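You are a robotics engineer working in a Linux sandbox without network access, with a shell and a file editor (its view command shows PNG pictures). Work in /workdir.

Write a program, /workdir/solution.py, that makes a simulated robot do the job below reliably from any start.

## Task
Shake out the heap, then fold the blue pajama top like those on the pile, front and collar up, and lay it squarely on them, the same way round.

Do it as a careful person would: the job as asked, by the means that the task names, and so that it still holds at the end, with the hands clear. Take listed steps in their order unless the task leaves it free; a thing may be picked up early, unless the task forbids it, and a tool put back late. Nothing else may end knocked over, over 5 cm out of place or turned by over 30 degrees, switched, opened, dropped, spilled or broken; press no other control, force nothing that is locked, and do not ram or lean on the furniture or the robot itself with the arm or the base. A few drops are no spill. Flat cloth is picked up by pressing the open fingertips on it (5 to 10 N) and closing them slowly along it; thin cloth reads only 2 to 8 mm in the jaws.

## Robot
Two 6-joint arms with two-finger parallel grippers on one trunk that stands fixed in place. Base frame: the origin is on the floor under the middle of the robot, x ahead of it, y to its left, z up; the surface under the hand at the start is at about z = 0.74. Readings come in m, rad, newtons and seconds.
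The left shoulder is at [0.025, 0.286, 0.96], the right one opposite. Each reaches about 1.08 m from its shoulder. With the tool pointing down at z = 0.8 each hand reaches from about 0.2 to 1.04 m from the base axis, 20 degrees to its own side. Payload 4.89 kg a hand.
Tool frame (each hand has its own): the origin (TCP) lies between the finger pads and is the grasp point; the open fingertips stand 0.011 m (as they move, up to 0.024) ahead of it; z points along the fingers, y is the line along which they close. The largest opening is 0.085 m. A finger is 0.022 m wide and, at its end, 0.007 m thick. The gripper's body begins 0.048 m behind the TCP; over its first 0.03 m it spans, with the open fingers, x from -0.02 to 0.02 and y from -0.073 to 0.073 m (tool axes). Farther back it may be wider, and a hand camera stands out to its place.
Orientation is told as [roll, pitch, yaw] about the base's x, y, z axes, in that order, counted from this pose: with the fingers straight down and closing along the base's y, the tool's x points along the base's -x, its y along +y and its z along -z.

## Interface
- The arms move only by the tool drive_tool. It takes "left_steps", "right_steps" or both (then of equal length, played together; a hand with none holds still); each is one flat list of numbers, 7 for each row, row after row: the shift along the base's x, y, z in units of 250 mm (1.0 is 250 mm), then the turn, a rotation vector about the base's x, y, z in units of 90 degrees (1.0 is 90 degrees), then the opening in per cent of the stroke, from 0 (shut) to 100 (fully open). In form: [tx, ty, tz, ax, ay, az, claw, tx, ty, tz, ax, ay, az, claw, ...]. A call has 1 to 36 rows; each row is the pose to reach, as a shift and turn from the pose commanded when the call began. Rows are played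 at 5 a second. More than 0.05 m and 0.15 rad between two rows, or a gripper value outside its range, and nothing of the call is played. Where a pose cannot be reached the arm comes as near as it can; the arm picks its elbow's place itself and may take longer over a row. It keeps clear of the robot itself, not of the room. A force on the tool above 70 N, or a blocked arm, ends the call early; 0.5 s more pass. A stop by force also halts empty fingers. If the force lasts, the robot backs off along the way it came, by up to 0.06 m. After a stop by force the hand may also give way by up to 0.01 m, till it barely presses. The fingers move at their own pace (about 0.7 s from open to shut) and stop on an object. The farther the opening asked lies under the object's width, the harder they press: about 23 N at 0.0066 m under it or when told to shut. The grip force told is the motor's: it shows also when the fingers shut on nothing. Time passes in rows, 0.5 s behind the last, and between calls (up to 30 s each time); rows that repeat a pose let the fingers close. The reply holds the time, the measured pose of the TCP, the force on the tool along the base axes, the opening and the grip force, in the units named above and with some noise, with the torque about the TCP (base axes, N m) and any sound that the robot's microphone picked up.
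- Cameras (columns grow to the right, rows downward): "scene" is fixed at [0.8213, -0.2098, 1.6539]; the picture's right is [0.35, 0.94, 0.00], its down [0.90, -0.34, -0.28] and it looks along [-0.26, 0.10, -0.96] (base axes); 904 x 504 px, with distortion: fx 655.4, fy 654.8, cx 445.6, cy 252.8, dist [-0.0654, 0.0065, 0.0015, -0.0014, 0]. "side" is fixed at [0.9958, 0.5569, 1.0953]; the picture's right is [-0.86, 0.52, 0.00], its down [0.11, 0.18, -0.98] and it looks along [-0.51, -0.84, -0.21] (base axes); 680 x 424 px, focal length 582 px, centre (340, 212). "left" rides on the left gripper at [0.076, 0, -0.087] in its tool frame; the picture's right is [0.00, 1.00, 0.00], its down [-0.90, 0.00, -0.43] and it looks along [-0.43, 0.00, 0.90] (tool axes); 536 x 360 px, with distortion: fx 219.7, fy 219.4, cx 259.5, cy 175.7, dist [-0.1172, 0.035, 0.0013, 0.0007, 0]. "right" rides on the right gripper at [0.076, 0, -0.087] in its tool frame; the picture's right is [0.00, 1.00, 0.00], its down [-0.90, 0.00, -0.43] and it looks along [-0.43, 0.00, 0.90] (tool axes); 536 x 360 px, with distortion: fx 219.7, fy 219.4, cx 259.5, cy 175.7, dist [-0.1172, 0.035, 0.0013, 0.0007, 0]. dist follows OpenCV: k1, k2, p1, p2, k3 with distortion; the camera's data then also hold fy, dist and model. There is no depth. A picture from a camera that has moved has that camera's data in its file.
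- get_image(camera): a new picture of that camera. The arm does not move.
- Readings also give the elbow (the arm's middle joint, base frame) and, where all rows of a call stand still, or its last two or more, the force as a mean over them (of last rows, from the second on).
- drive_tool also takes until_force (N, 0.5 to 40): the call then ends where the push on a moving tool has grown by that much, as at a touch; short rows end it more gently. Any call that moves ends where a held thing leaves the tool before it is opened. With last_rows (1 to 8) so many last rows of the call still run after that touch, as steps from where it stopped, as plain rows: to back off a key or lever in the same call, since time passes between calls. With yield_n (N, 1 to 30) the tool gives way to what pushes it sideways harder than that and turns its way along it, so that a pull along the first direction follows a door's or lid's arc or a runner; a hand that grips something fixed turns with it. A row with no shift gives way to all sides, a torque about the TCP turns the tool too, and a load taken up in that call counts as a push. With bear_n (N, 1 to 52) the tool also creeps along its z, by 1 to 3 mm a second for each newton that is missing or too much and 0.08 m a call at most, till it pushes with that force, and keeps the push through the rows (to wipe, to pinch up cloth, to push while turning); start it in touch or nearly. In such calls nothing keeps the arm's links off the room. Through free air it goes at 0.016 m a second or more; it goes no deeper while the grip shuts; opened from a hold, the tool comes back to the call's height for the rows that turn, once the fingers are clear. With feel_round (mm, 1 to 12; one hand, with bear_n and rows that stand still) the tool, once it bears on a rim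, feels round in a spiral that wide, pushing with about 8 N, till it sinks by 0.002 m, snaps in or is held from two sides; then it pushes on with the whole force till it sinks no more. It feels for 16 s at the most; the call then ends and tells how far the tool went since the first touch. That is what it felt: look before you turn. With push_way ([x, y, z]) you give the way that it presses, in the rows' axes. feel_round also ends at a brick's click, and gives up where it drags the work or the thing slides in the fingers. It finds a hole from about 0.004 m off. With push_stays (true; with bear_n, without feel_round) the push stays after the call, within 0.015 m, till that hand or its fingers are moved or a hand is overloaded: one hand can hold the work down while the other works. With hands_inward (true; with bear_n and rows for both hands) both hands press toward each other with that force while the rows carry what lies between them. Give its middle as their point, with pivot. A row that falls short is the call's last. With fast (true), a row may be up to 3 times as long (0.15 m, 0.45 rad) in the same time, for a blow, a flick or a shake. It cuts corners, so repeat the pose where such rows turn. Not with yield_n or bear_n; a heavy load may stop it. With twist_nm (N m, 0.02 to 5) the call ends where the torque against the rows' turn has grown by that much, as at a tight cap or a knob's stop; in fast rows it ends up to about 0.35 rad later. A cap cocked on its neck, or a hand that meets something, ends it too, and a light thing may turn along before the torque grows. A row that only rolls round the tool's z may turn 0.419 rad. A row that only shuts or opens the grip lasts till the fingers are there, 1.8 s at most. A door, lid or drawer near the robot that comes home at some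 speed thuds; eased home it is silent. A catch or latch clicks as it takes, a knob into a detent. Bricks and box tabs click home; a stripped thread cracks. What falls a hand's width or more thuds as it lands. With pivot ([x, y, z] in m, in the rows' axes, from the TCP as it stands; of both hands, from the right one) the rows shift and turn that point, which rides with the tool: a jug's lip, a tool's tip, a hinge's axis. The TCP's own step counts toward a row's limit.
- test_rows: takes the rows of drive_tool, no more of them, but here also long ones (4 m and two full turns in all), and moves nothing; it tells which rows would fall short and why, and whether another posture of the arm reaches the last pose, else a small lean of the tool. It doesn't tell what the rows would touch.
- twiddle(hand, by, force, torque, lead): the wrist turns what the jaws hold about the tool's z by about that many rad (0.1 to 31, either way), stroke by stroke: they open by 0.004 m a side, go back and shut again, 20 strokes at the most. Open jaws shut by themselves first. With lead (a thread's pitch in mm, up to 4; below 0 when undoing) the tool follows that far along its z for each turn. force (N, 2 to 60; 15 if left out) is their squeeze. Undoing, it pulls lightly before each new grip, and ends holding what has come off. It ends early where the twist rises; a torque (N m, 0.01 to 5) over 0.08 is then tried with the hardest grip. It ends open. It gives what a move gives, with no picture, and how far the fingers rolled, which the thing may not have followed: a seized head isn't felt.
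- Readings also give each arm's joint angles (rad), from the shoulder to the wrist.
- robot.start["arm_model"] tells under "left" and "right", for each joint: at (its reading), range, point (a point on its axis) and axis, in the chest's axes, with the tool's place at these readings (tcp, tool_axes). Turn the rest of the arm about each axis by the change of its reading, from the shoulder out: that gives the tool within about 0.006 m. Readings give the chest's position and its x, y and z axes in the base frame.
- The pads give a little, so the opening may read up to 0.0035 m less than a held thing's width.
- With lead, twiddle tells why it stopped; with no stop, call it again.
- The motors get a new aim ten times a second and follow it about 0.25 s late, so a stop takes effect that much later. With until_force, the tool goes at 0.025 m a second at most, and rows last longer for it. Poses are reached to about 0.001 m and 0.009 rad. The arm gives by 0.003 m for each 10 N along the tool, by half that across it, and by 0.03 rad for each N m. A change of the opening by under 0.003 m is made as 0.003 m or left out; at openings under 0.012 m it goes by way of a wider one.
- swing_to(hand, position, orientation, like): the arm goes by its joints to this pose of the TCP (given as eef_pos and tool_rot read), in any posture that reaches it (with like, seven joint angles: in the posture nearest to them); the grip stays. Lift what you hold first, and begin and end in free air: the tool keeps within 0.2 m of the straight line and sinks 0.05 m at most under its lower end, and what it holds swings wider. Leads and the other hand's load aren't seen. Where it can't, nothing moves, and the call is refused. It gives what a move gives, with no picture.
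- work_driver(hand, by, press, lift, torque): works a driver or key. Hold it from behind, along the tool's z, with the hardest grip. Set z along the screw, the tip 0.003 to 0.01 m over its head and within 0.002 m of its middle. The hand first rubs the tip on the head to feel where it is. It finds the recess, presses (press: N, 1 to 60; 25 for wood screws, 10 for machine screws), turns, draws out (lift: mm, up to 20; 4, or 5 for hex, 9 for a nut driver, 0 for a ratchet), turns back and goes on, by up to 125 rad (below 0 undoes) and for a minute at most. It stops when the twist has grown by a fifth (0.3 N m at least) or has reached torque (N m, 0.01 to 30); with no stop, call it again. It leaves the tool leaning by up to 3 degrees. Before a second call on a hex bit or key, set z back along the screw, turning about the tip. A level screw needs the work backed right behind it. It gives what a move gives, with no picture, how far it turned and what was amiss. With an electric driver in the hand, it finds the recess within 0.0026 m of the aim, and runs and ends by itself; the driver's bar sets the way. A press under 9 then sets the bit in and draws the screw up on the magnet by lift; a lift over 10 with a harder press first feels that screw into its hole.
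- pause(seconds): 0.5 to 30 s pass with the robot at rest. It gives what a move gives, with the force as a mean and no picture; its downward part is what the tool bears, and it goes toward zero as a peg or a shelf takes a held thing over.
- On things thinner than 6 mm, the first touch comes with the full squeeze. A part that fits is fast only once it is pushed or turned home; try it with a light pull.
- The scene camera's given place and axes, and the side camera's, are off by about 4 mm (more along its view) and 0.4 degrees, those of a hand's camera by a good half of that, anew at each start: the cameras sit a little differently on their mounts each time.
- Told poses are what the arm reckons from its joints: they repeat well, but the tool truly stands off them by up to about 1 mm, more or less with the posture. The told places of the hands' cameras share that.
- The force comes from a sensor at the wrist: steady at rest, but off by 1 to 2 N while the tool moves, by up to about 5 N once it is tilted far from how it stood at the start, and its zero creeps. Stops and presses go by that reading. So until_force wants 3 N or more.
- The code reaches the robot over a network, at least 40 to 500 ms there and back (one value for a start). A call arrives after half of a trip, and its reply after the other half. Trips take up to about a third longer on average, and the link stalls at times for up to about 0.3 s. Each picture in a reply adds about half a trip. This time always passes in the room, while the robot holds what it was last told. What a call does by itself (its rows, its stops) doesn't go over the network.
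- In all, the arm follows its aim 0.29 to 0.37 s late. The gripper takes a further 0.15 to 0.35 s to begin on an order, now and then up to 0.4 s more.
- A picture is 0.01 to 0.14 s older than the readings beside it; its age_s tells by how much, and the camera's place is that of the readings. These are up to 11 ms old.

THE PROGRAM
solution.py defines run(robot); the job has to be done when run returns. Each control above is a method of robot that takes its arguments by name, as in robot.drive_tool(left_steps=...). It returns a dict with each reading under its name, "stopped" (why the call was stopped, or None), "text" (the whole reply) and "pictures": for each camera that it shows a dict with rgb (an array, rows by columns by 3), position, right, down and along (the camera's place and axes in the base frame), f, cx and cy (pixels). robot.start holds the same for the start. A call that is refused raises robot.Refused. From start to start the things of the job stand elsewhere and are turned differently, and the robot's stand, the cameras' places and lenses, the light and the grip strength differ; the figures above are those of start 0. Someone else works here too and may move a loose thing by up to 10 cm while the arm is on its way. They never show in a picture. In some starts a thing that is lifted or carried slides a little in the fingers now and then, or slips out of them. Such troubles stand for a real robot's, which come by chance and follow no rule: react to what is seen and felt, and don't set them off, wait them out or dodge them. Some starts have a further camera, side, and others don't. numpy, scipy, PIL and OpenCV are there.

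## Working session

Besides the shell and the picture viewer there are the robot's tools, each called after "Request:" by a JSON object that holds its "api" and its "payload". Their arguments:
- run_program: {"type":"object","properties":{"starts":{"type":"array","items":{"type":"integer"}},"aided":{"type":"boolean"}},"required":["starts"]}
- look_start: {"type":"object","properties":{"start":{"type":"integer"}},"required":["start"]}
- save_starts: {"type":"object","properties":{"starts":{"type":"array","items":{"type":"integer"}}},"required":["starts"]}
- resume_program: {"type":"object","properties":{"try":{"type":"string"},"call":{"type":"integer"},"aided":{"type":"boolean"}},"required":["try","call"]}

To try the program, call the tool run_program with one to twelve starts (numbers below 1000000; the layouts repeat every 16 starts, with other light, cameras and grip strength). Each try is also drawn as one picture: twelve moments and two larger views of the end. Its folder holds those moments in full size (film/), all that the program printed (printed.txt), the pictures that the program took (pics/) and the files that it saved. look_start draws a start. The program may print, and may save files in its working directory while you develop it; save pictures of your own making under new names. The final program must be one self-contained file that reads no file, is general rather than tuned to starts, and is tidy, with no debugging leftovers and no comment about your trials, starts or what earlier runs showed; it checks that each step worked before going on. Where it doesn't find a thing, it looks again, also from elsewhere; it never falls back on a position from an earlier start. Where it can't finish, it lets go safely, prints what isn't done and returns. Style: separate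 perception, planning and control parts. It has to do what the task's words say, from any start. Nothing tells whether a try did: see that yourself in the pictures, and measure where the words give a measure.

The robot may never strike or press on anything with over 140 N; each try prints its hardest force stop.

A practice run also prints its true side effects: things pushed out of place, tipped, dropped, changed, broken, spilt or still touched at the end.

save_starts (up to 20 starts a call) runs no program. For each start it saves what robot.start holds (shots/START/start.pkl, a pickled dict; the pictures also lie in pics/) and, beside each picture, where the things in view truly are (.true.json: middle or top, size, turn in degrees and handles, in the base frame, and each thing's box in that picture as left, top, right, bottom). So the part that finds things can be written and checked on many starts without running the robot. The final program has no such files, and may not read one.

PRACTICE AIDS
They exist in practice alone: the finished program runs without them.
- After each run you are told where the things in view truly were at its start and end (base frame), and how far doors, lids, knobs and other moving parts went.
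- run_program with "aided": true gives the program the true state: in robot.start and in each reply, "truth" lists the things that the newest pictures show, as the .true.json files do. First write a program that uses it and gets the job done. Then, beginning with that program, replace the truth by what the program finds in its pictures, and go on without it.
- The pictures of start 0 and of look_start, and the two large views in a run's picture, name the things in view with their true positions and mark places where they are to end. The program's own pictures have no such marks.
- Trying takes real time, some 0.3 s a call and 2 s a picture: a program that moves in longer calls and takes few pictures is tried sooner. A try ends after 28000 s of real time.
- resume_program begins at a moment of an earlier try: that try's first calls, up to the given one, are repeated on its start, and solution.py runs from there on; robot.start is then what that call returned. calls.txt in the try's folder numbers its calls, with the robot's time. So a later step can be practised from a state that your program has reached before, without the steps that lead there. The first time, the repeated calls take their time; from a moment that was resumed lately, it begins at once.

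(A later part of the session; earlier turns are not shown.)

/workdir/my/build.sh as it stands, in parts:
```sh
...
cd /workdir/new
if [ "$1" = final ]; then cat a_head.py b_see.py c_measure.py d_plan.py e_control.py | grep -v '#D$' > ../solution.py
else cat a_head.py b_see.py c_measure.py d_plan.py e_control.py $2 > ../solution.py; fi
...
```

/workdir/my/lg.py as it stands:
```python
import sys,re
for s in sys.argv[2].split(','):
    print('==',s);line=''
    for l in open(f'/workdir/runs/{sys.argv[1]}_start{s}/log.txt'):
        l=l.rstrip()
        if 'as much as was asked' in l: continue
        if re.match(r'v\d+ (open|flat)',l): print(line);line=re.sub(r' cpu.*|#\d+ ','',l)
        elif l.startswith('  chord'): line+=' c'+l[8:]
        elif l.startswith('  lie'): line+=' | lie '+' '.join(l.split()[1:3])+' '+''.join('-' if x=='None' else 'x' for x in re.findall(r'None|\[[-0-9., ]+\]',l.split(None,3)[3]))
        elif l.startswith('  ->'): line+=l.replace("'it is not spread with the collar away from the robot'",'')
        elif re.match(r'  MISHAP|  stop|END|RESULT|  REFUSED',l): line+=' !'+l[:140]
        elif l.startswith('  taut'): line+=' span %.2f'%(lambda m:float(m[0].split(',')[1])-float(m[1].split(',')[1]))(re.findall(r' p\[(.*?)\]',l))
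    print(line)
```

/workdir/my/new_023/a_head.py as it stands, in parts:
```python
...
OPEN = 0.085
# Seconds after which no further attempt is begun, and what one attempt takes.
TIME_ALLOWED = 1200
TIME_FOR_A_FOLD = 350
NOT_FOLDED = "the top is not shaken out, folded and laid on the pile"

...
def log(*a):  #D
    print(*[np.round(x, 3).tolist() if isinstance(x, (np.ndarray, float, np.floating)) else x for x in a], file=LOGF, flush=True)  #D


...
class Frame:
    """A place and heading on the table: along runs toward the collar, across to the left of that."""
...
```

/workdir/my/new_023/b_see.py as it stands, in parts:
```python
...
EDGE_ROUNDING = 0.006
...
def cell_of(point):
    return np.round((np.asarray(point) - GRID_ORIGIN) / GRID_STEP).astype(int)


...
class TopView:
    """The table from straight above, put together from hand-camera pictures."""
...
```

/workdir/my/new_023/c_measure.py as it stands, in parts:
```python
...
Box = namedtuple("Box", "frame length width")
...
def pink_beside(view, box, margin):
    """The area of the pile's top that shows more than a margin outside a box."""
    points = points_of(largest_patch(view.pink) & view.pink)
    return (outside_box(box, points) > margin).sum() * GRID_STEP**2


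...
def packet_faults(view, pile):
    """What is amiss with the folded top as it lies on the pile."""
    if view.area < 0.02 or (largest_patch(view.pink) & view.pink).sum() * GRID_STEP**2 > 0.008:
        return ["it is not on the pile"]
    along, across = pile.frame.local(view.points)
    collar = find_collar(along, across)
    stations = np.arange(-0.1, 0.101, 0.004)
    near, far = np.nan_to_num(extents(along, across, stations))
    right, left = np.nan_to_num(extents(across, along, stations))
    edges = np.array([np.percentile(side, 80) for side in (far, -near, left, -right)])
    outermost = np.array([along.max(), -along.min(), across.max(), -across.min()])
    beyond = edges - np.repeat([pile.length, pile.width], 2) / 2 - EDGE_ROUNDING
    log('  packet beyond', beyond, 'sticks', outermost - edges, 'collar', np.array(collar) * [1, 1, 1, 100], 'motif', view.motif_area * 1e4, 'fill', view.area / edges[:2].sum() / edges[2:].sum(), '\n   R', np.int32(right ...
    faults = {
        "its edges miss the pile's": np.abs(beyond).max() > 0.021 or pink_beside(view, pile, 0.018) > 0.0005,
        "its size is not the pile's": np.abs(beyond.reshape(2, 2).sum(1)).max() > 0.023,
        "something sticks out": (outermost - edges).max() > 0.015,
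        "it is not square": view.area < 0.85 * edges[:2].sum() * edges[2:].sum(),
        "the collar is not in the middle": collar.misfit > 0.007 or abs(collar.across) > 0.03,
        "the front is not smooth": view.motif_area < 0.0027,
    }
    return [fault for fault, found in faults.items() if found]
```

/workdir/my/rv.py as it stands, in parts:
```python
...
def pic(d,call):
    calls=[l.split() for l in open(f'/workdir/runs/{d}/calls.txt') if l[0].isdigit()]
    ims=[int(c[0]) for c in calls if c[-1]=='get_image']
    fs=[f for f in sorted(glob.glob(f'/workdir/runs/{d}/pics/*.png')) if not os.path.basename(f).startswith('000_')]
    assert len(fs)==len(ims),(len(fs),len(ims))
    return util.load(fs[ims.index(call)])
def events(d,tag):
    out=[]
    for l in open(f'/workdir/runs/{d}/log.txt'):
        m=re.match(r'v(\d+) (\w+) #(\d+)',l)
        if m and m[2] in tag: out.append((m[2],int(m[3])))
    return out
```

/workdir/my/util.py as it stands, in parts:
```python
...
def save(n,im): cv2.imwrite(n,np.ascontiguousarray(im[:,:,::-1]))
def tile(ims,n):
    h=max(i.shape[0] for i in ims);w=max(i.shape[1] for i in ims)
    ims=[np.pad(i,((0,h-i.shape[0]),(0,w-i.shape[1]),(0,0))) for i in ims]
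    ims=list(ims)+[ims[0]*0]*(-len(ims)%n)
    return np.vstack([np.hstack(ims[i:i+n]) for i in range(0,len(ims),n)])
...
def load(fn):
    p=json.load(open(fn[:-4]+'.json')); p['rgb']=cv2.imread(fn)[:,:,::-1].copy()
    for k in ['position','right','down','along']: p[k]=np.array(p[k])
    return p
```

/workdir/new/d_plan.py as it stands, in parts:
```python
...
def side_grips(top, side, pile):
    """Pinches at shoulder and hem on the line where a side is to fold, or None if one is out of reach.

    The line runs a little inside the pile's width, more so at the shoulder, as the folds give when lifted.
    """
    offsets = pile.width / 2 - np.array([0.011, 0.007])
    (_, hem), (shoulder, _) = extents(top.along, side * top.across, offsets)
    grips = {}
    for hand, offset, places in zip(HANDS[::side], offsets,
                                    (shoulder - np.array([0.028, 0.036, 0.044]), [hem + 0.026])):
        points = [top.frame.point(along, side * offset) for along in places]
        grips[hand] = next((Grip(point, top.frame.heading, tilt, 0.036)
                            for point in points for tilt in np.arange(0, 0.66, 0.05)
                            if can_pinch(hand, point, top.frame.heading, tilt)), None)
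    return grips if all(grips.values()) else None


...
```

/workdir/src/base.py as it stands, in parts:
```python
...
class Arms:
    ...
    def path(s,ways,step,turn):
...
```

View /workdir/my/m0.png

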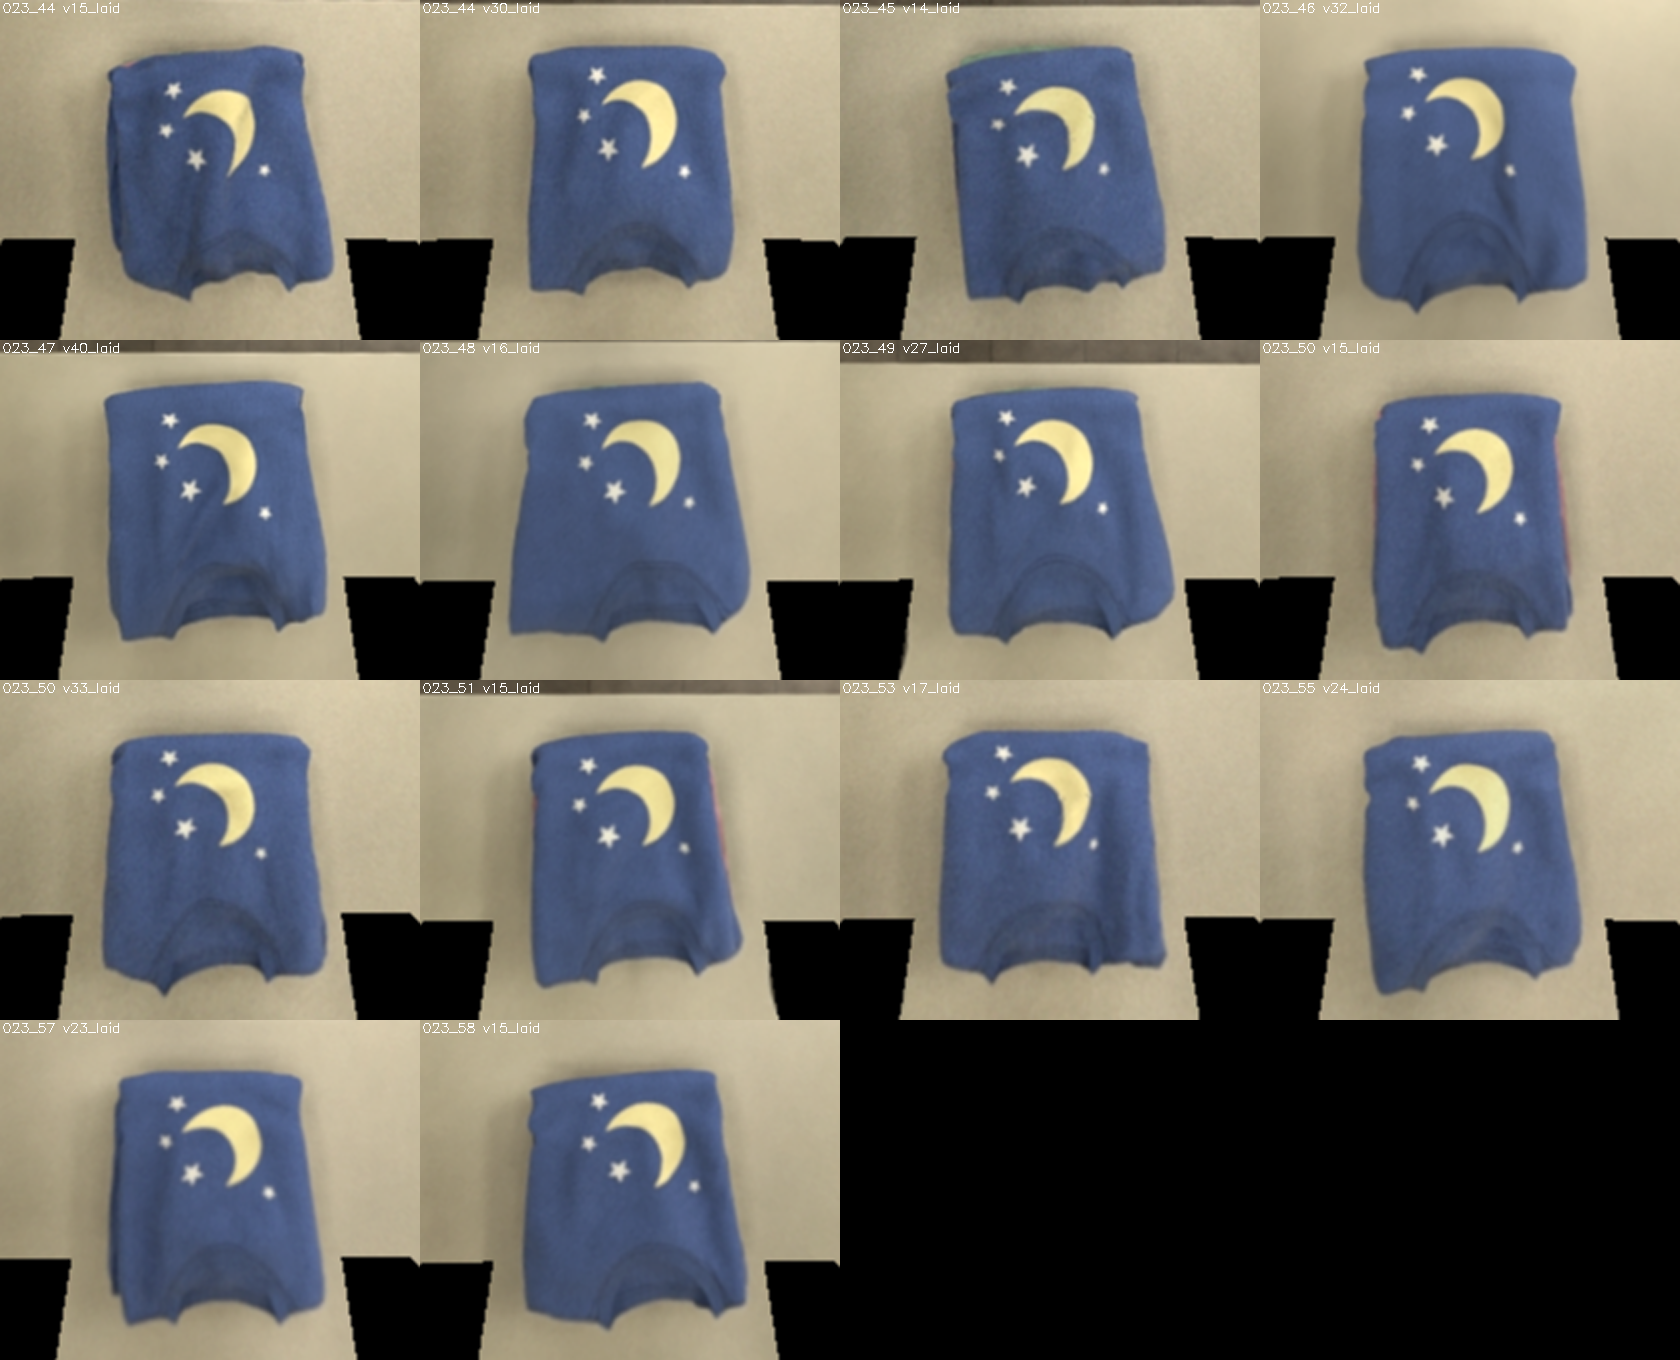

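```bash
cd /workdir/runs; python3 - <<'EOF'
import re,numpy as np,glob
for d in sorted(glob.glob('023_start*')):
    L=open(d+'/log.txt').read().split('\n');last=None;E=[]
    for i,l in enumerate(L):
        if l.startswith('v') and ' flat ' in l: E=[]
        if l.startswith('  edge'):
            e=np.array(eval(re.findall(r'\[.*?\]',l)[0]));E.append([int(np.median(e[a:a+8])) for a in (2,17,len(e)-9)])
        if l.startswith('  box'): box=l.split()[-1]
        if l.startswith('  strip'):
            R=np.array(eval(L[i+1].split('R',1)[1]));Lf=np.array(eval(L[i+2].split('L',1)[1]));last=(R,Lf,l)
        if l.startswith('  packet'):
            R=np.array(eval(L[i+1].split('R',1)[1]));Lf=np.array(eval(L[i+2].split('L',1)[1]));W=last[1]-last[0]
            print(d[-2:],box,E,'strip',[int(np.median(W[a:a+8])) for a in (2,19,len(W)-9)],'packet',[int(np.mean((Lf-R)[a:a+3])) for a in (1,7,13)])
EOF
cd ../my; python3 lg.py 023 44,45,46,47,48,49,50,51,53,55,57,58 | cut -c1-230; grep -h "vet" ../runs/023_start*/log.txt | cut -c1-150 | sort | uniq -c | sort -rn | head
```

```text
44 0.203 [[105, 94, 91], [-110, -90, -90]] strip [215, 180, 183] packet [188, 202, 209]
44 0.203 [[96, 93, 93], [-98, -87, -95]] strip [195, 181, 186] packet [184, 190, 199]
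45 0.202 [[101, 80, 83], [-104, -97, -92]] strip [198, 181, 169] packet [184, 191, 197]
46 0.205 [[91, 91, 96], [-107, -104, -101]] strip [197, 194, 193] packet [205, 211, 221]
47 0.204 [[88, 90, 89], [-98, -98, -96]] strip [185, 188, 183] packet [192, 202, 212]
48 0.205 [[89, 91, 99], [-102, -95, -99]] strip [187, 188, 197] packet [193, 213, 232]
49 0.201 [[79, 81, 84], [-96, -93, -94]] strip [175, 175, 179] packet [184, 198, 216]
50 0.2 [[95, 89, 82], [-98, -88, -89]] strip [191, 176, 171] packet [177, 177, 188]
50 0.201 [[97, 92, 90], [-104, -100, -100]] strip [197, 190, 185] packet [192, 199, 213]
51 0.201 [[95, 91, 90], [-93, -81, -76]] strip [187, 170, 166] packet [172, 181, 198]
53 0.203 [[93, 89, 92], [-113, -103, -102]] strip [199, 192, 185] packet [198, 205, 215]
55 0.204 [[97, 96, 95], [-101, -92, -92]] strip [199, 185, 185] packet [186, 198, 205]
57 0.202 [[90, 86, 88], [-103, -91, -89]] strip [187, 173, 174] packet [179, 193, 205]
58 0.203 [[92, 89, 92], [-96, -90, -90]] strip [187, 179, 181] packet [185, 198, 214]
== 44

v03 open t=13  -> hang [] c0.363 c0.452 span 0.50 | lie 0.876 False xxxx
v06 open t=55  -> ('side', True) [] span 0.39 | lie 0.93 True x-xx
v07 open t=73  -> ('hem', True) [] span 0.28
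v08 flat t=92 !RESULT ['the front is not smooth']
v17 open t=194  -> hang [] c0.452 c0.485 span 0.55 | lie 0.882 False xxxx
v21 open t=248  -> ('tips', True) [] span 0.37 | lie 0.891 True --xx
v22 open t=269  -> ('side', True) [] span 0.34 | lie 0.9 True xxxx
v23 open t=288  -> ('hem', True) [] span 0.28
v24 flat t=306 !RESULT [] !END [] 409.4
== 45

v03 open t=14  -> hang [] c0.435 c0.486 span 0.53 | lie 0.922 False xxx-
v06 open t=59  -> ('side', True) [] span 0.37 | lie 0.9 True xxxx
v07 open t=80  -> ('hem', True) [] span 0.27
v08 flat t=99 !RESULT [] !END [] 195.0
== 46

v03 open t=15  -> hang [] c0.449 c0.483 span 0.55 | lie 0.85 True xxxx
v06 open t=62  -> ('tips', True) [] span 0.33 | lie 0.938 False --xx
v07 open t=83  -> ('side', False) [] span 0.35 | lie 0.916 True xx--
v08 open t=106  -> ('side', False) [] span 0.38 | lie 0.938 True xxx-
v09 open t=128  -> ('tips', True) [] span 0.49 | lie 0.93 True xxxx
v10 open t=150  -> ('side', False) [] span 0.40 | lie 0.853 True xxxx
v11 open t=173  -> hang [] c0.496 span 0.54 | lie 0.921 True x-x-
v13 open t=208  -> ('tips', True) [] span 0.48 | lie 0.919 False xx-x
v14 open t=228  -> ('side', True) [] span 0.37 | lie 0.879 True xx-x
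v15 open t=249  -> ('hem', True) [] span 0.28 | lie 0.915 True x-xx
v16 open t=269  -> ('side', True) [] span 0.40 | lie 0.912 True xx-x
v17 open t=290  -> ('hem', True) [] span 0.27 | lie 0.92 True x--x
v18 open t=310  -> ('hem', True) [] span 0.26 | lie 1.0 True xx-x
v19 open t=329  -> ('side', True) ['it lies out of place', 'a side is tucked in', 'it is askew'] span 0.40
v20 open t=351  -> hang [] c0.53 span 0.57 | lie 0.944 False -xxx
v22 open t=382  -> ('side', True) [] span 0.38 | lie 0.906 True xx--
v23 open t=405  -> ('side', True) [] span 0.40 | lie 0.947 True x-xx
v24 open t=426  -> ('hem', True) [] span 0.30
v25 flat t=446 !RESULT [] !END [] 571.9
== 47

v03 open t=14  -> hang [] c0.436 c0.45 span 0.48 | lie 0.874 False xxxx
v06 open t=58  -> ('side', True) [] span 0.43 | lie 0.752 False -xxx
v07 open t=80  -> hang [] c0.448 c0.491 span 0.56 | lie 0.878 True xxxx
v10 open t=125  -> ('tips', True) [] span 0.41 | lie 0.892 False -xxx
v11 open t=146  -> ('side', False) [] span 0.38 | lie 0.925 True xxx-
v12 open t=167  -> ('sleeves', False) [] span 0.49 | lie 0.919 False xxxx
v13 open t=188  -> ('side', False) [] span 0.37 | lie 0.895 True xxxx
v14 open t=211  -> ('hem', True) [] span 0.28 | lie 1.0 True x-xx
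v15 open t=231  -> ('hem', True) ['it is askew'] span 0.29 | lie 1.0 True x-xx
v16 open t=248  -> ('side', True) ['it is askew'] span 0.27
v17 open t=268  -> hang [] c0.418 c0.484 span 0.56 | lie 0.883 True xxxx
v20 open t=315  -> ('tips', True) [] span 0.29 | lie 0.919 False x-x-
v21 open t=334  -> ('tips', True) ['its back is up'] span 0.52 | lie 0.868 False xxxx
v22 open t=355  -> ('side', True) [] span 0.37 | lie 0.905 False x-xx
v23 open t=374  -> ('hem', True) [] span 0.31 | lie 0.852 True xx-x
v24 open t=396  -> hang [] c0.423 c0.423 c0.478 span 0.55 | lie 0.848 False xxxx
v28 open t=451  -> ('tips', True) [] span 0.30 | lie 0.892 False xx--
v29 open t=470  -> ('side', False) ['its back is up'] span 0.36 | lie 0.911 True -xxx
v30 open t=492  -> ('side', False) [] span 0.38 | lie 0.911 True -xxx
v31 open t=514  -> ('sleeves', False) [] span 0.49 | lie 0.947 False xxxx
v32 open t=535  -> ('side', False) [] span 0.38 | lie 0.927 True xxxx
v33 open t=556  -> ('hem', True) [] span 0.27
v34 flat t=575 !RESULT [] !END [] 670.3
== 48

v03 open t=14  -> hang [] c0.424 c0.451 span 0.47 | lie 0.911 False xxxx
v06 open t=56  -> ('side', True) [] span 0.34 | lie 0.898 False xxxx
v07 open t=74  -> ('hem', True) [] span 0.31 | lie 1.0 True xxxx
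v08 open t=92  -> ('sleeves', False) ['it is rucked up'] span 0.47 | lie 0.92 True xxxx
v09 open t=111  -> ('hem', True) [] span 0.31
v10 flat t=128 !RESULT [] !END [] 221.6
== 49

v03 open t=15  -> hang [] c0.421 c0.428 c0.495 span 0.53 | lie 0.845 False xxxx
v07 open t=75  -> ('side', True) [] span 0.32 | lie 0.861 False xxxx
v08 open t=96  -> ('hem', True) [] span 0.31 | lie 0.816 True xxxx
v09 open t=117  -> ('side', False) [] span 0.43 | lie 0.852 True xxx-
v10 open t=142  -> ('sleeves', False) [] span 0.52 | lie 0.939 False xxxx
v11 open t=165  -> ('side', False) [] span 0.37 | lie 0.911 True xxxx
v12 open t=188  -> ('hem', True) [] span 0.29 | lie 1.0 True xxxx
v13 open t=210  -> ('sleeves', False) ['it is askew'] span 0.41
v14 open t=231  -> hang [] c0.514 span 0.57 | lie 0.918 True -xxx
v16 open t=265  -> ('sleeves', False) [] span 0.36 | lie 0.933 True x-xx
v17 open t=286  -> ('hem', True) ['a side is tucked in', 'it is askew'] span 0.30 | lie 1.0 True xxxx
v18 open t=304  -> ('hem', True) ['it is askew'] span 0.30 | lie 1.0 True xxxx
v19 open t=322  -> ('sleeves', False) ['it is askew'] span 0.47 | lie 0.924 True xxxx
v20 open t=344  -> ('hem', True) [] span 0.31
v21 flat t=363 !RESULT [] !END [] 457.5
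== 50

v03 open t=14  -> hang [] c0.454 c0.509 span 0.57 | lie 0.913 True -xxx
v06 open t=59  -> ('sleeves', False) [] span 0.52 | lie 0.926 True xxxx
v07 open t=80  -> ('hem', True) [] span 0.31
v08 flat t=98 !RESULT ["its size is not the pile's"]
v17 open t=214  -> hang [] !  MISHAP a pinch came up empty
v19 open t=237  -> hang [] c0.452 c0.504 span 0.55 | lie 0.85 False xxxx
v22 open t=282  -> ('tips', True) [] span 0.31 | lie 0.911 False xx-x
v23 open t=302  -> ('side', False) ['its back is up'] span 0.34 | lie 0.86 True xx-x
v24 open t=325  -> ('hem', True) [] span 0.28 | lie 1.0 True xxxx
v25 open t=346  -> ('sleeves', False) ['it is not open enough', 'it is rucked up'] span 0.42 | lie 0.895 True xxxx
v26 open t=366  -> ('hem', True) [] span 0.28
v27 flat t=384 !RESULT [] !END [] 486.3
== 51

v03 open t=15  -> hang [] c0.443 c0.454 span 0.51 | lie 0.9 False xxxx
v06 open t=62  -> ('side', True) [] span 0.39 | lie 0.938 True x-xx
v07 open t=84  -> ('hem', True) [] span 0.29
v08 flat t=104 !RESULT [] !END [] 231.8
== 53

v03 open t=17  -> hang [] c0.424 c0.48 span 0.54 | lie 0.917 False xxx-
v06 open t=68  -> ('side', True) [] span 0.35 | lie 0.825 True -xx-
v07 open t=93  -> ('sleeves', False) [] span 0.52 | lie 0.848 True --xx
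v08 open t=116  -> ('side', True) [] span 0.38 | lie 0.93 True x-xx
v09 open t=141  -> ('hem', True) [] span 0.25
v10 flat t=163 !RESULT [] !END [] 296.3
== 55

v03 open t=14  -> hang [] c0.399 c0.454 span 0.50 | lie 0.878 False xxxx
v06 open t=61  -> ('side', True) [] span 0.42 | lie 0.833 False xxxx
v07 open t=83  -> ('sleeves', False) [] span 0.50 | lie 0.908 True -x--
v08 open t=106  -> ('tips', True) [] span 0.56 | lie 0.928 True xxxx
v09 open t=129  -> ('side', False) [] span 0.39 | lie 0.889 True xxxx
v10 open t=151  -> ('side', False) [] span 0.38 | lie 0.882 True --xx
v11 open t=173  -> ('tips', True) [] span 0.48 | lie 0.929 True xxxx
v12 open t=196  -> ('side', False) [] span 0.39
v13 open t=220  -> hang [] c0.504 span 0.57 | lie 0.917 True -xxx
v15 open t=254  -> ('sleeves', False) [] span 0.52 | lie 0.915 True xxxx
v16 open t=275  -> ('hem', True) [] span 0.33
v17 flat t=294 !RESULT [] !END [] 415.4
== 57

v03 open t=13  -> hang [] !  MISHAP a pinch came up empty
v04 open t=22  -> hang [] c0.453 c0.521 span 0.57 | lie 0.863 False xxxx
v07 open t=66  -> ('tips', True) [] span 0.40 | lie 0.853 False xxx-
v08 open t=85  -> ('tips', True) [] span 0.46 | lie 0.927 False xxxx
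v09 open t=104  -> ('sleeves', False) [] span 0.52 | lie 0.921 False xxxx
v10 open t=122  -> ('side', False) [] span 0.39 | lie 0.945 True xxxx
v11 open t=143  -> ('side', False) [] span 0.39 | lie 0.931 True x-xx
v12 open t=164  -> hang [] c0.503 span 0.56 | lie 0.928 True -xxx
v14 open t=196  -> ('sleeves', False) [] span 0.51 | lie 0.912 True xxxx
v15 open t=215  -> ('hem', True) [] span 0.31
v16 flat t=231 !RESULT [] !END [] 341.7
== 58

v03 open t=14  -> hang [] c0.428 c0.499 span 0.56 | lie 0.882 True xxx-
v06 open t=58  -> ('sleeves', False) [] span 0.52 | lie 0.921 True xxxx
v07 open t=78  -> ('hem', True) [] span 0.31
v08 flat t=95 !RESULT [] !END [] 209.8
     89   vet every row is in reach
```

```bash
cd /workdir/runs; ls 022_start34/pics 020_start34/pics | tr '\n' ' '; python3 -c "
import json,glob
print(json.dumps(json.load(open(glob.glob('/workdir/shots/0/pics/*scene.true.json')[0])))[:1500])"; grep -l "'corners'" */log.txt | head
```

```text
020_start34/pics: 090_right.json 090_right.png 092_left.json 092_left.png 093_right.json 093_right.png 101_right.json 101_right.png  022_start34/pics: 091_right.json 091_right.png 093_left.json 093_left.png 094_right.json 094_right.png 098_scene.json 098_scene.png 099_side.json 099_side.png 101_scene.json 101_scene.png 102_side.json 102_side.png 104_scene.json 104_scene.png 105_side.json 105_side.png 109_right.json 109_right.png {"time_s": 0.0, "things": [{"name": "blue pajama top", "centre": [0.736, -0.118, 0.772], "corners": [[0.873, -0.142, 0.744], [0.786, -0.024, 0.748], [0.65, -0.049, 0.797], [0.683, -0.21, 0.749]], "top_z": 0.834, "own_corners": [[0.676, -0.141, 0.741], [0.747, -0.114, 0.741], [0.851, -0.151, 0.741], [0.727, -0.201, 0.741]], "lies_open": 0.18, "neck": [0.832, -0.187, 0.743], "box": [411, 274, 564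, 459]}, {"name": "folded pink pajama top", "centre": [0.748, -0.624, 0.771], "size": [0.215, 0.244, 0.021], "yaw": -77.0, "tilt": 0, "foot_top_z": [0.761, 0.781], "box": [27, 389, 229, 520]}, {"name": "folded green pajama top", "centre": [0.75, -0.625, 0.75], "size": [0.215, 0.244, 0.021], "yaw": -80.0, "tilt": 0, "foot_top_z": [0.738, 0.762], "box": [34, 390, 196, 460]}]}
019_start35/log.txt
```

View /workdir/runs/023_start51/film.png

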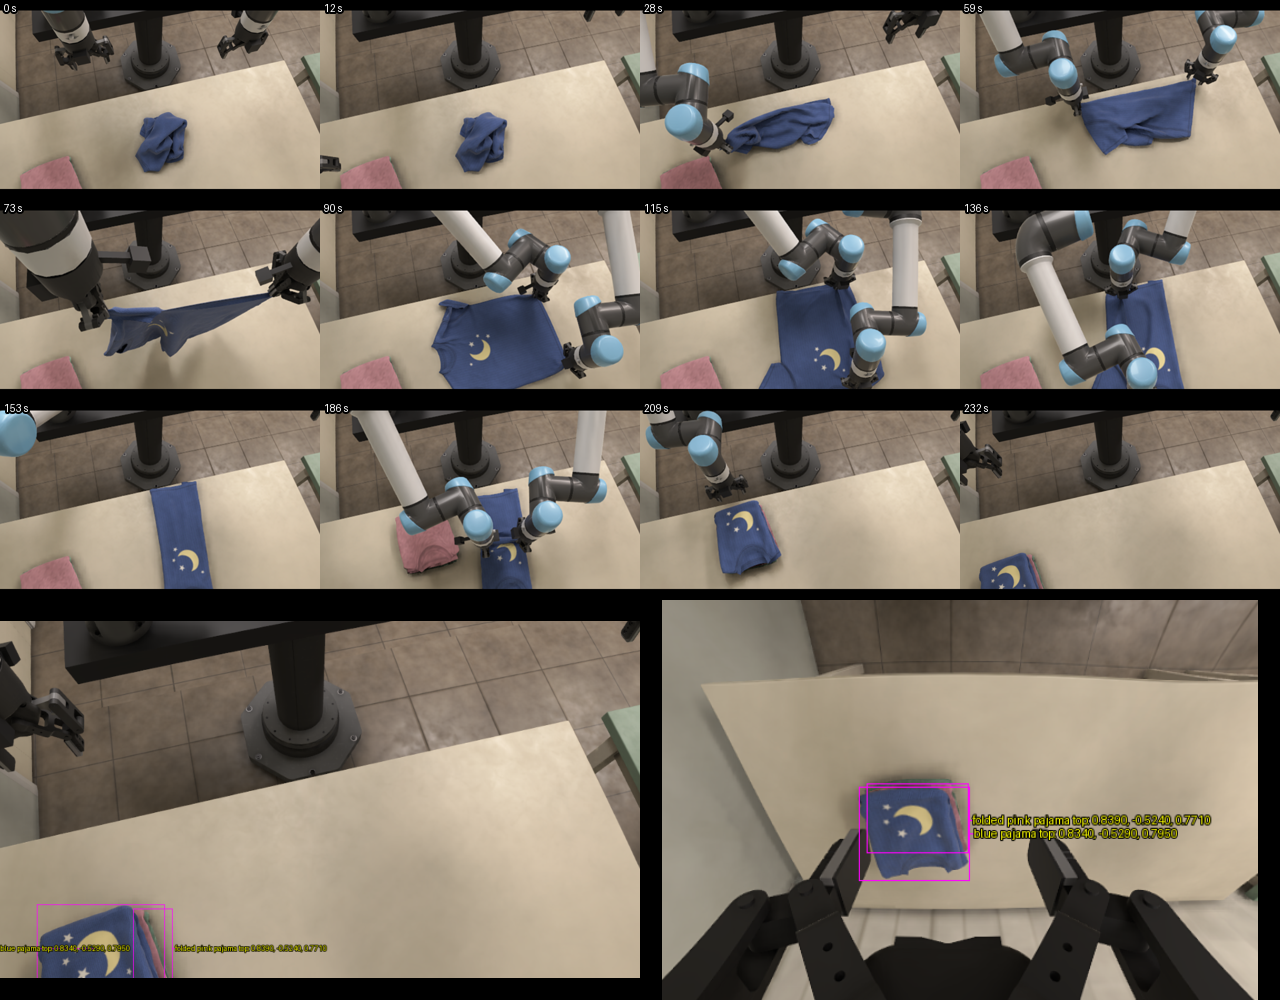

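```bash
cd /workdir; python3 - <<'EOF'
def sub(f,a,b):
    s=open('new/'+f).read();assert s.count(a)==1,(f,a,s.count(a));open('new/'+f,'w').write(s.replace(a,b))
sub('d_plan.py','np.array([0.011, 0.007])','np.array([0.008, 0.005])')
sub('c_measure.py','''    edges = np.array([np.percentile(side, 80) for side in (far, -near, left, -right)])
    outermost = np.array([along.max(), -along.min(), across.max(), -across.min()])
    beyond = edges - np.repeat([pile.length, pile.width], 2) / 2 - EDGE_ROUNDING
''','''    typical, edges = np.percentile([far, -near, left, -right], [50, 80], axis=1)
    outermost = np.array([along.max(), -along.min(), across.max(), -across.min()])
    wanted = np.repeat([pile.length, pile.width], 2) / 2 + EDGE_ROUNDING
    shortfall, excess = np.reshape([wanted - typical, outermost - wanted], (2, 2, 2)).sum(2)
    beyond = edges - wanted  #D
    log('  size', shortfall, excess)  #D
''')
sub('c_measure.py','''"its edges miss the pile's": np.abs(beyond).max() > 0.021 or pink_beside(view, pile, 0.018) > 0.0005,
        "its size is not the pile's": np.abs(beyond.reshape(2, 2).sum(1)).max() > 0.023,''','''"its edges miss the pile's": np.abs(edges - wanted).max() > 0.021 or pink_beside(view, pile, 0.018) > 0.0005,
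        "its size is not the pile's": max(*shortfall, *excess) > 0.025,''')
sub('a_head.py','''# Seconds after which no further attempt is begun, and what one attempt takes.
TIME_ALLOWED = 1200
TIME_FOR_A_FOLD = 350
''','''# Seconds after which nothing more is tried, and how many must be left to undo a faulty fold.
TIME_ALLOWED = 1500
TIME_FOR_A_FOLD = 700
''')
EOF
my/build.sh; cat > my/t3.py <<'EOF'
from rv import *
S.log=lambda *a:print('     ',*[np.round(x,3).tolist() if isinstance(x,(np.ndarray,float)) else x for x in a[:8]],end='') if 'size' in a[0] or 'packet' in a[0] else None
ims=[]
for d in sorted(map(os.path.basename,glob.glob('/workdir/runs/023_start*'))):
    L=open(f'/workdir/runs/{d}/log.txt').read().split('\n');top=float([l for l in L if l.startswith('edge')][0].split()[-1])
    boxes=[(i,eval(re.sub(r'\] ',r'],',l[6:]).replace(', ',',').replace(' ',','))) for i,l in enumerate(L) if l.startswith('  box')]
    size=boxes[0][1][2:]
    i,c=[(i,int(re.findall(r'#(\d+)',l)[0])) for i,l in enumerate(L) if ' laid ' in l][-1]
    b=[b for j,b in boxes if j<i][-1]
    print(d,end='');print(S.packet_faults(S.TopView([pic(d,c)],top+0.012),S.Box(S.Frame(b[0],b[1]),*size)))
    c=events(d,['pile'])[-1][1];b=boxes[-1][1];v=S.TopView([pic(d,c)],top+0.012)
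    print('    after  ',end='');print(S.packet_faults(v,S.Box(S.Frame(b[0],b[1]),*size)))
    k=S.cell_of(b[0]);ims.append(cv2.resize(cv2.getRectSubPix(np.clip(v.image,0,255).astype(np.uint8),(190,170),(float(k[1]),float(k[0]))),None,fx=2,fy=2,interpolation=cv2.INTER_CUBIC))
    cv2.putText(ims[-1],d[-2:],(2,14),0,0.5,(255,255,255),1)
util.save('/workdir/my/m0.png',util.tile(ims,4))
EOF
cd my; python3 t3.py
```

```text
1431 ../solution.py
023_start44        size [0.012, 0.023] [0.001, -0.011]        packet beyond [-0.007, 0.004, -0.01, -0.005] sticks [0.002, 0.002, 0.002, 0.002] collar [0.112, -0.004, -0.01, 0.41] motif 31.12[]
    after          size [0.014, 0.02] [0.0, -0.012]        packet beyond [-0.005, -0.001, -0.006, -0.007] sticks [0.006, 0.001, 0.001, 0.001] collar [0.115, -0.004, -0.023, 0.368] motif 29.84[]
023_start45        size [0.004, 0.018] [0.006, -0.009]        packet beyond [0.0, -0.001, -0.003, -0.01] sticks [0.005, 0.001, 0.002, 0.001] collar [0.125, -0.0, -0.007, 0.388] motif 31.96[]
    after          size [0.006, 0.018] [0.004, -0.01]        packet beyond [0.0, 0.002, -0.007, -0.007] sticks [0.002, 0.0, 0.002, 0.002] collar [0.123, -0.004, 0.027, 0.37] motif 31.04[]
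023_start46        size [0.001, 0.002] [0.014, 0.008]        packet beyond [0.004, 0.001, 0.002, 0.003] sticks [0.009, 0.001, 0.001, 0.002] collar [0.127, -0.004, -0.029, 0.304] motif 29.56[]
    after          size [0.002, -0.005] [0.013, 0.015]        packet beyond [-0.002, 0.005, 0.007, 0.005] sticks [0.008, 0.001, 0.001, 0.002] collar [0.122, -0.008, -0.008, 0.222] motif 29.68[]
023_start47        size [0.003, 0.014] [0.008, -0.002]        packet beyond [-0.001, 0.006, 0.001, -0.007] sticks [0.002, 0.001, 0.002, 0.002] collar [0.118, 0.008, -0.012, 0.281] motif 30.2[]
    after          size [0.002, 0.014] [0.008, -0.003]        packet beyond [0.001, 0.003, -0.003, -0.004] sticks [0.003, 0.001, 0.002, 0.002] collar [0.122, 0.004, -0.0, 0.262] motif 30.24[]
023_start48        size [0.003, 0.001] [0.009, 0.024]        packet beyond [-0.001, 0.003, 0.002, 0.013] sticks [0.006, 0.001, 0.003, 0.006] collar [0.124, 0.016, 0.011, 0.193] motif 31.72[]
    after          size [0.004, -0.001] [0.008, 0.025]        packet beyond [-0.001, 0.003, 0.009, 0.008] sticks [0.005, 0.001, 0.003, 0.005] collar [0.123, 0.024, 0.003, 0.207] motif 30.96[]
023_start49        size [0.004, 0.014] [0.01, 0.008]        packet beyond [0.002, 0.001, 0.007, -0.005] sticks [0.007, 0.001, 0.003, 0.003] collar [0.124, -0.0, 0.039, 0.219] motif 31.4[]
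    after          size [0.004, 0.011] [0.007, 0.005]        packet beyond [-0.002, 0.003, -0.0, 0.0] sticks [0.005, 0.001, 0.003, 0.003] collar [0.121, -0.004, 0.008, 0.231] motif 30.56[]
023_start50        size [-0.0, 0.01] [0.016, 0.007]        packet beyond [0.008, -0.004, -0.0, 0.002] sticks [0.011, 0.001, 0.003, 0.002] collar [0.13, -0.0, -0.057, 0.366] motif 31.92[]
    after          size [0.002, 0.004] [0.012, 0.007]        packet beyond [-0.004, 0.006, 0.003, 0.002] sticks [0.01, 0.0, 0.001, 0.001] collar [0.119, 0.004, -0.038, 0.27] motif 31.16[]
023_start51        size [0.007, 0.029] [0.007, -0.006]        packet beyond [0.004, -0.001, -0.012, -0.003] sticks [0.002, 0.001, 0.007, 0.002] collar [0.12, -0.0, -0.002, 0.41] motif 30.8["its size is not the pile's"]
    after          size [0.008, 0.027] [0.003, -0.006]        packet beyond [-0.0, 0.001, -0.008, -0.007] sticks [0.002, 0.001, 0.005, 0.003] collar [0.117, 0.004, -0.005, 0.366] motif 30.12["its size is not the pile's"]
023_start53        size [0.01, 0.01] [0.004, 0.003]        packet beyond [-0.002, -0.002, -0.002, 0.001] sticks [0.008, 0.001, 0.003, 0.002] collar [0.122, -0.012, -0.027, 0.148] motif 33.72[]
    after          size [0.01, 0.008] [0.003, 0.004]        packet beyond [-0.002, -0.0, 0.0, 0.0] sticks [0.004, 0.002, 0.002, 0.002] collar [0.121, -0.012, 0.005, 0.133] motif 32.28[]
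023_start55        size [0.008, 0.018] [0.01, -0.008]        packet beyond [0.008, -0.004, -0.007, -0.004] sticks [0.005, 0.001, 0.002, 0.002] collar [0.124, -0.0, -0.014, 0.465] motif 33.36[]
    after          size [0.009, 0.014] [0.006, -0.008]        packet beyond [-0.001, -0.0, -0.004, -0.006] sticks [0.004, 0.004, 0.001, 0.001] collar [0.119, -0.004, 0.046, 0.418] motif 31.2[]
023_start57        size [0.003, 0.018] [0.011, -0.003]        packet beyond [0.006, -0.002, -0.002, -0.006] sticks [0.005, 0.001, 0.003, 0.002] collar [0.125, 0.008, 0.022, 0.402] motif 31.88[]
    after          size [0.004, 0.012] [0.008, 0.0]        packet beyond [0.002, 0.003, -0.002, -0.001] sticks [0.003, 0.0, 0.002, 0.001] collar [0.121, 0.008, 0.01, 0.344] motif 29.96[]
023_start58        size [0.003, 0.013] [0.011, 0.004]        packet beyond [0.005, -0.003, -0.002, 0.001] sticks [0.008, 0.001, 0.002, 0.002] collar [0.125, 0.02, -0.037, 0.397] motif 31.32[]
    after          size [0.006, 0.011] [0.008, 0.003]        packet beyond [-0.0, 0.003, 0.001, -0.0] sticks [0.005, 0.001, 0.001, 0.001] collar [0.12, 0.02, 0.001, 0.333] motif 29.08[]
```

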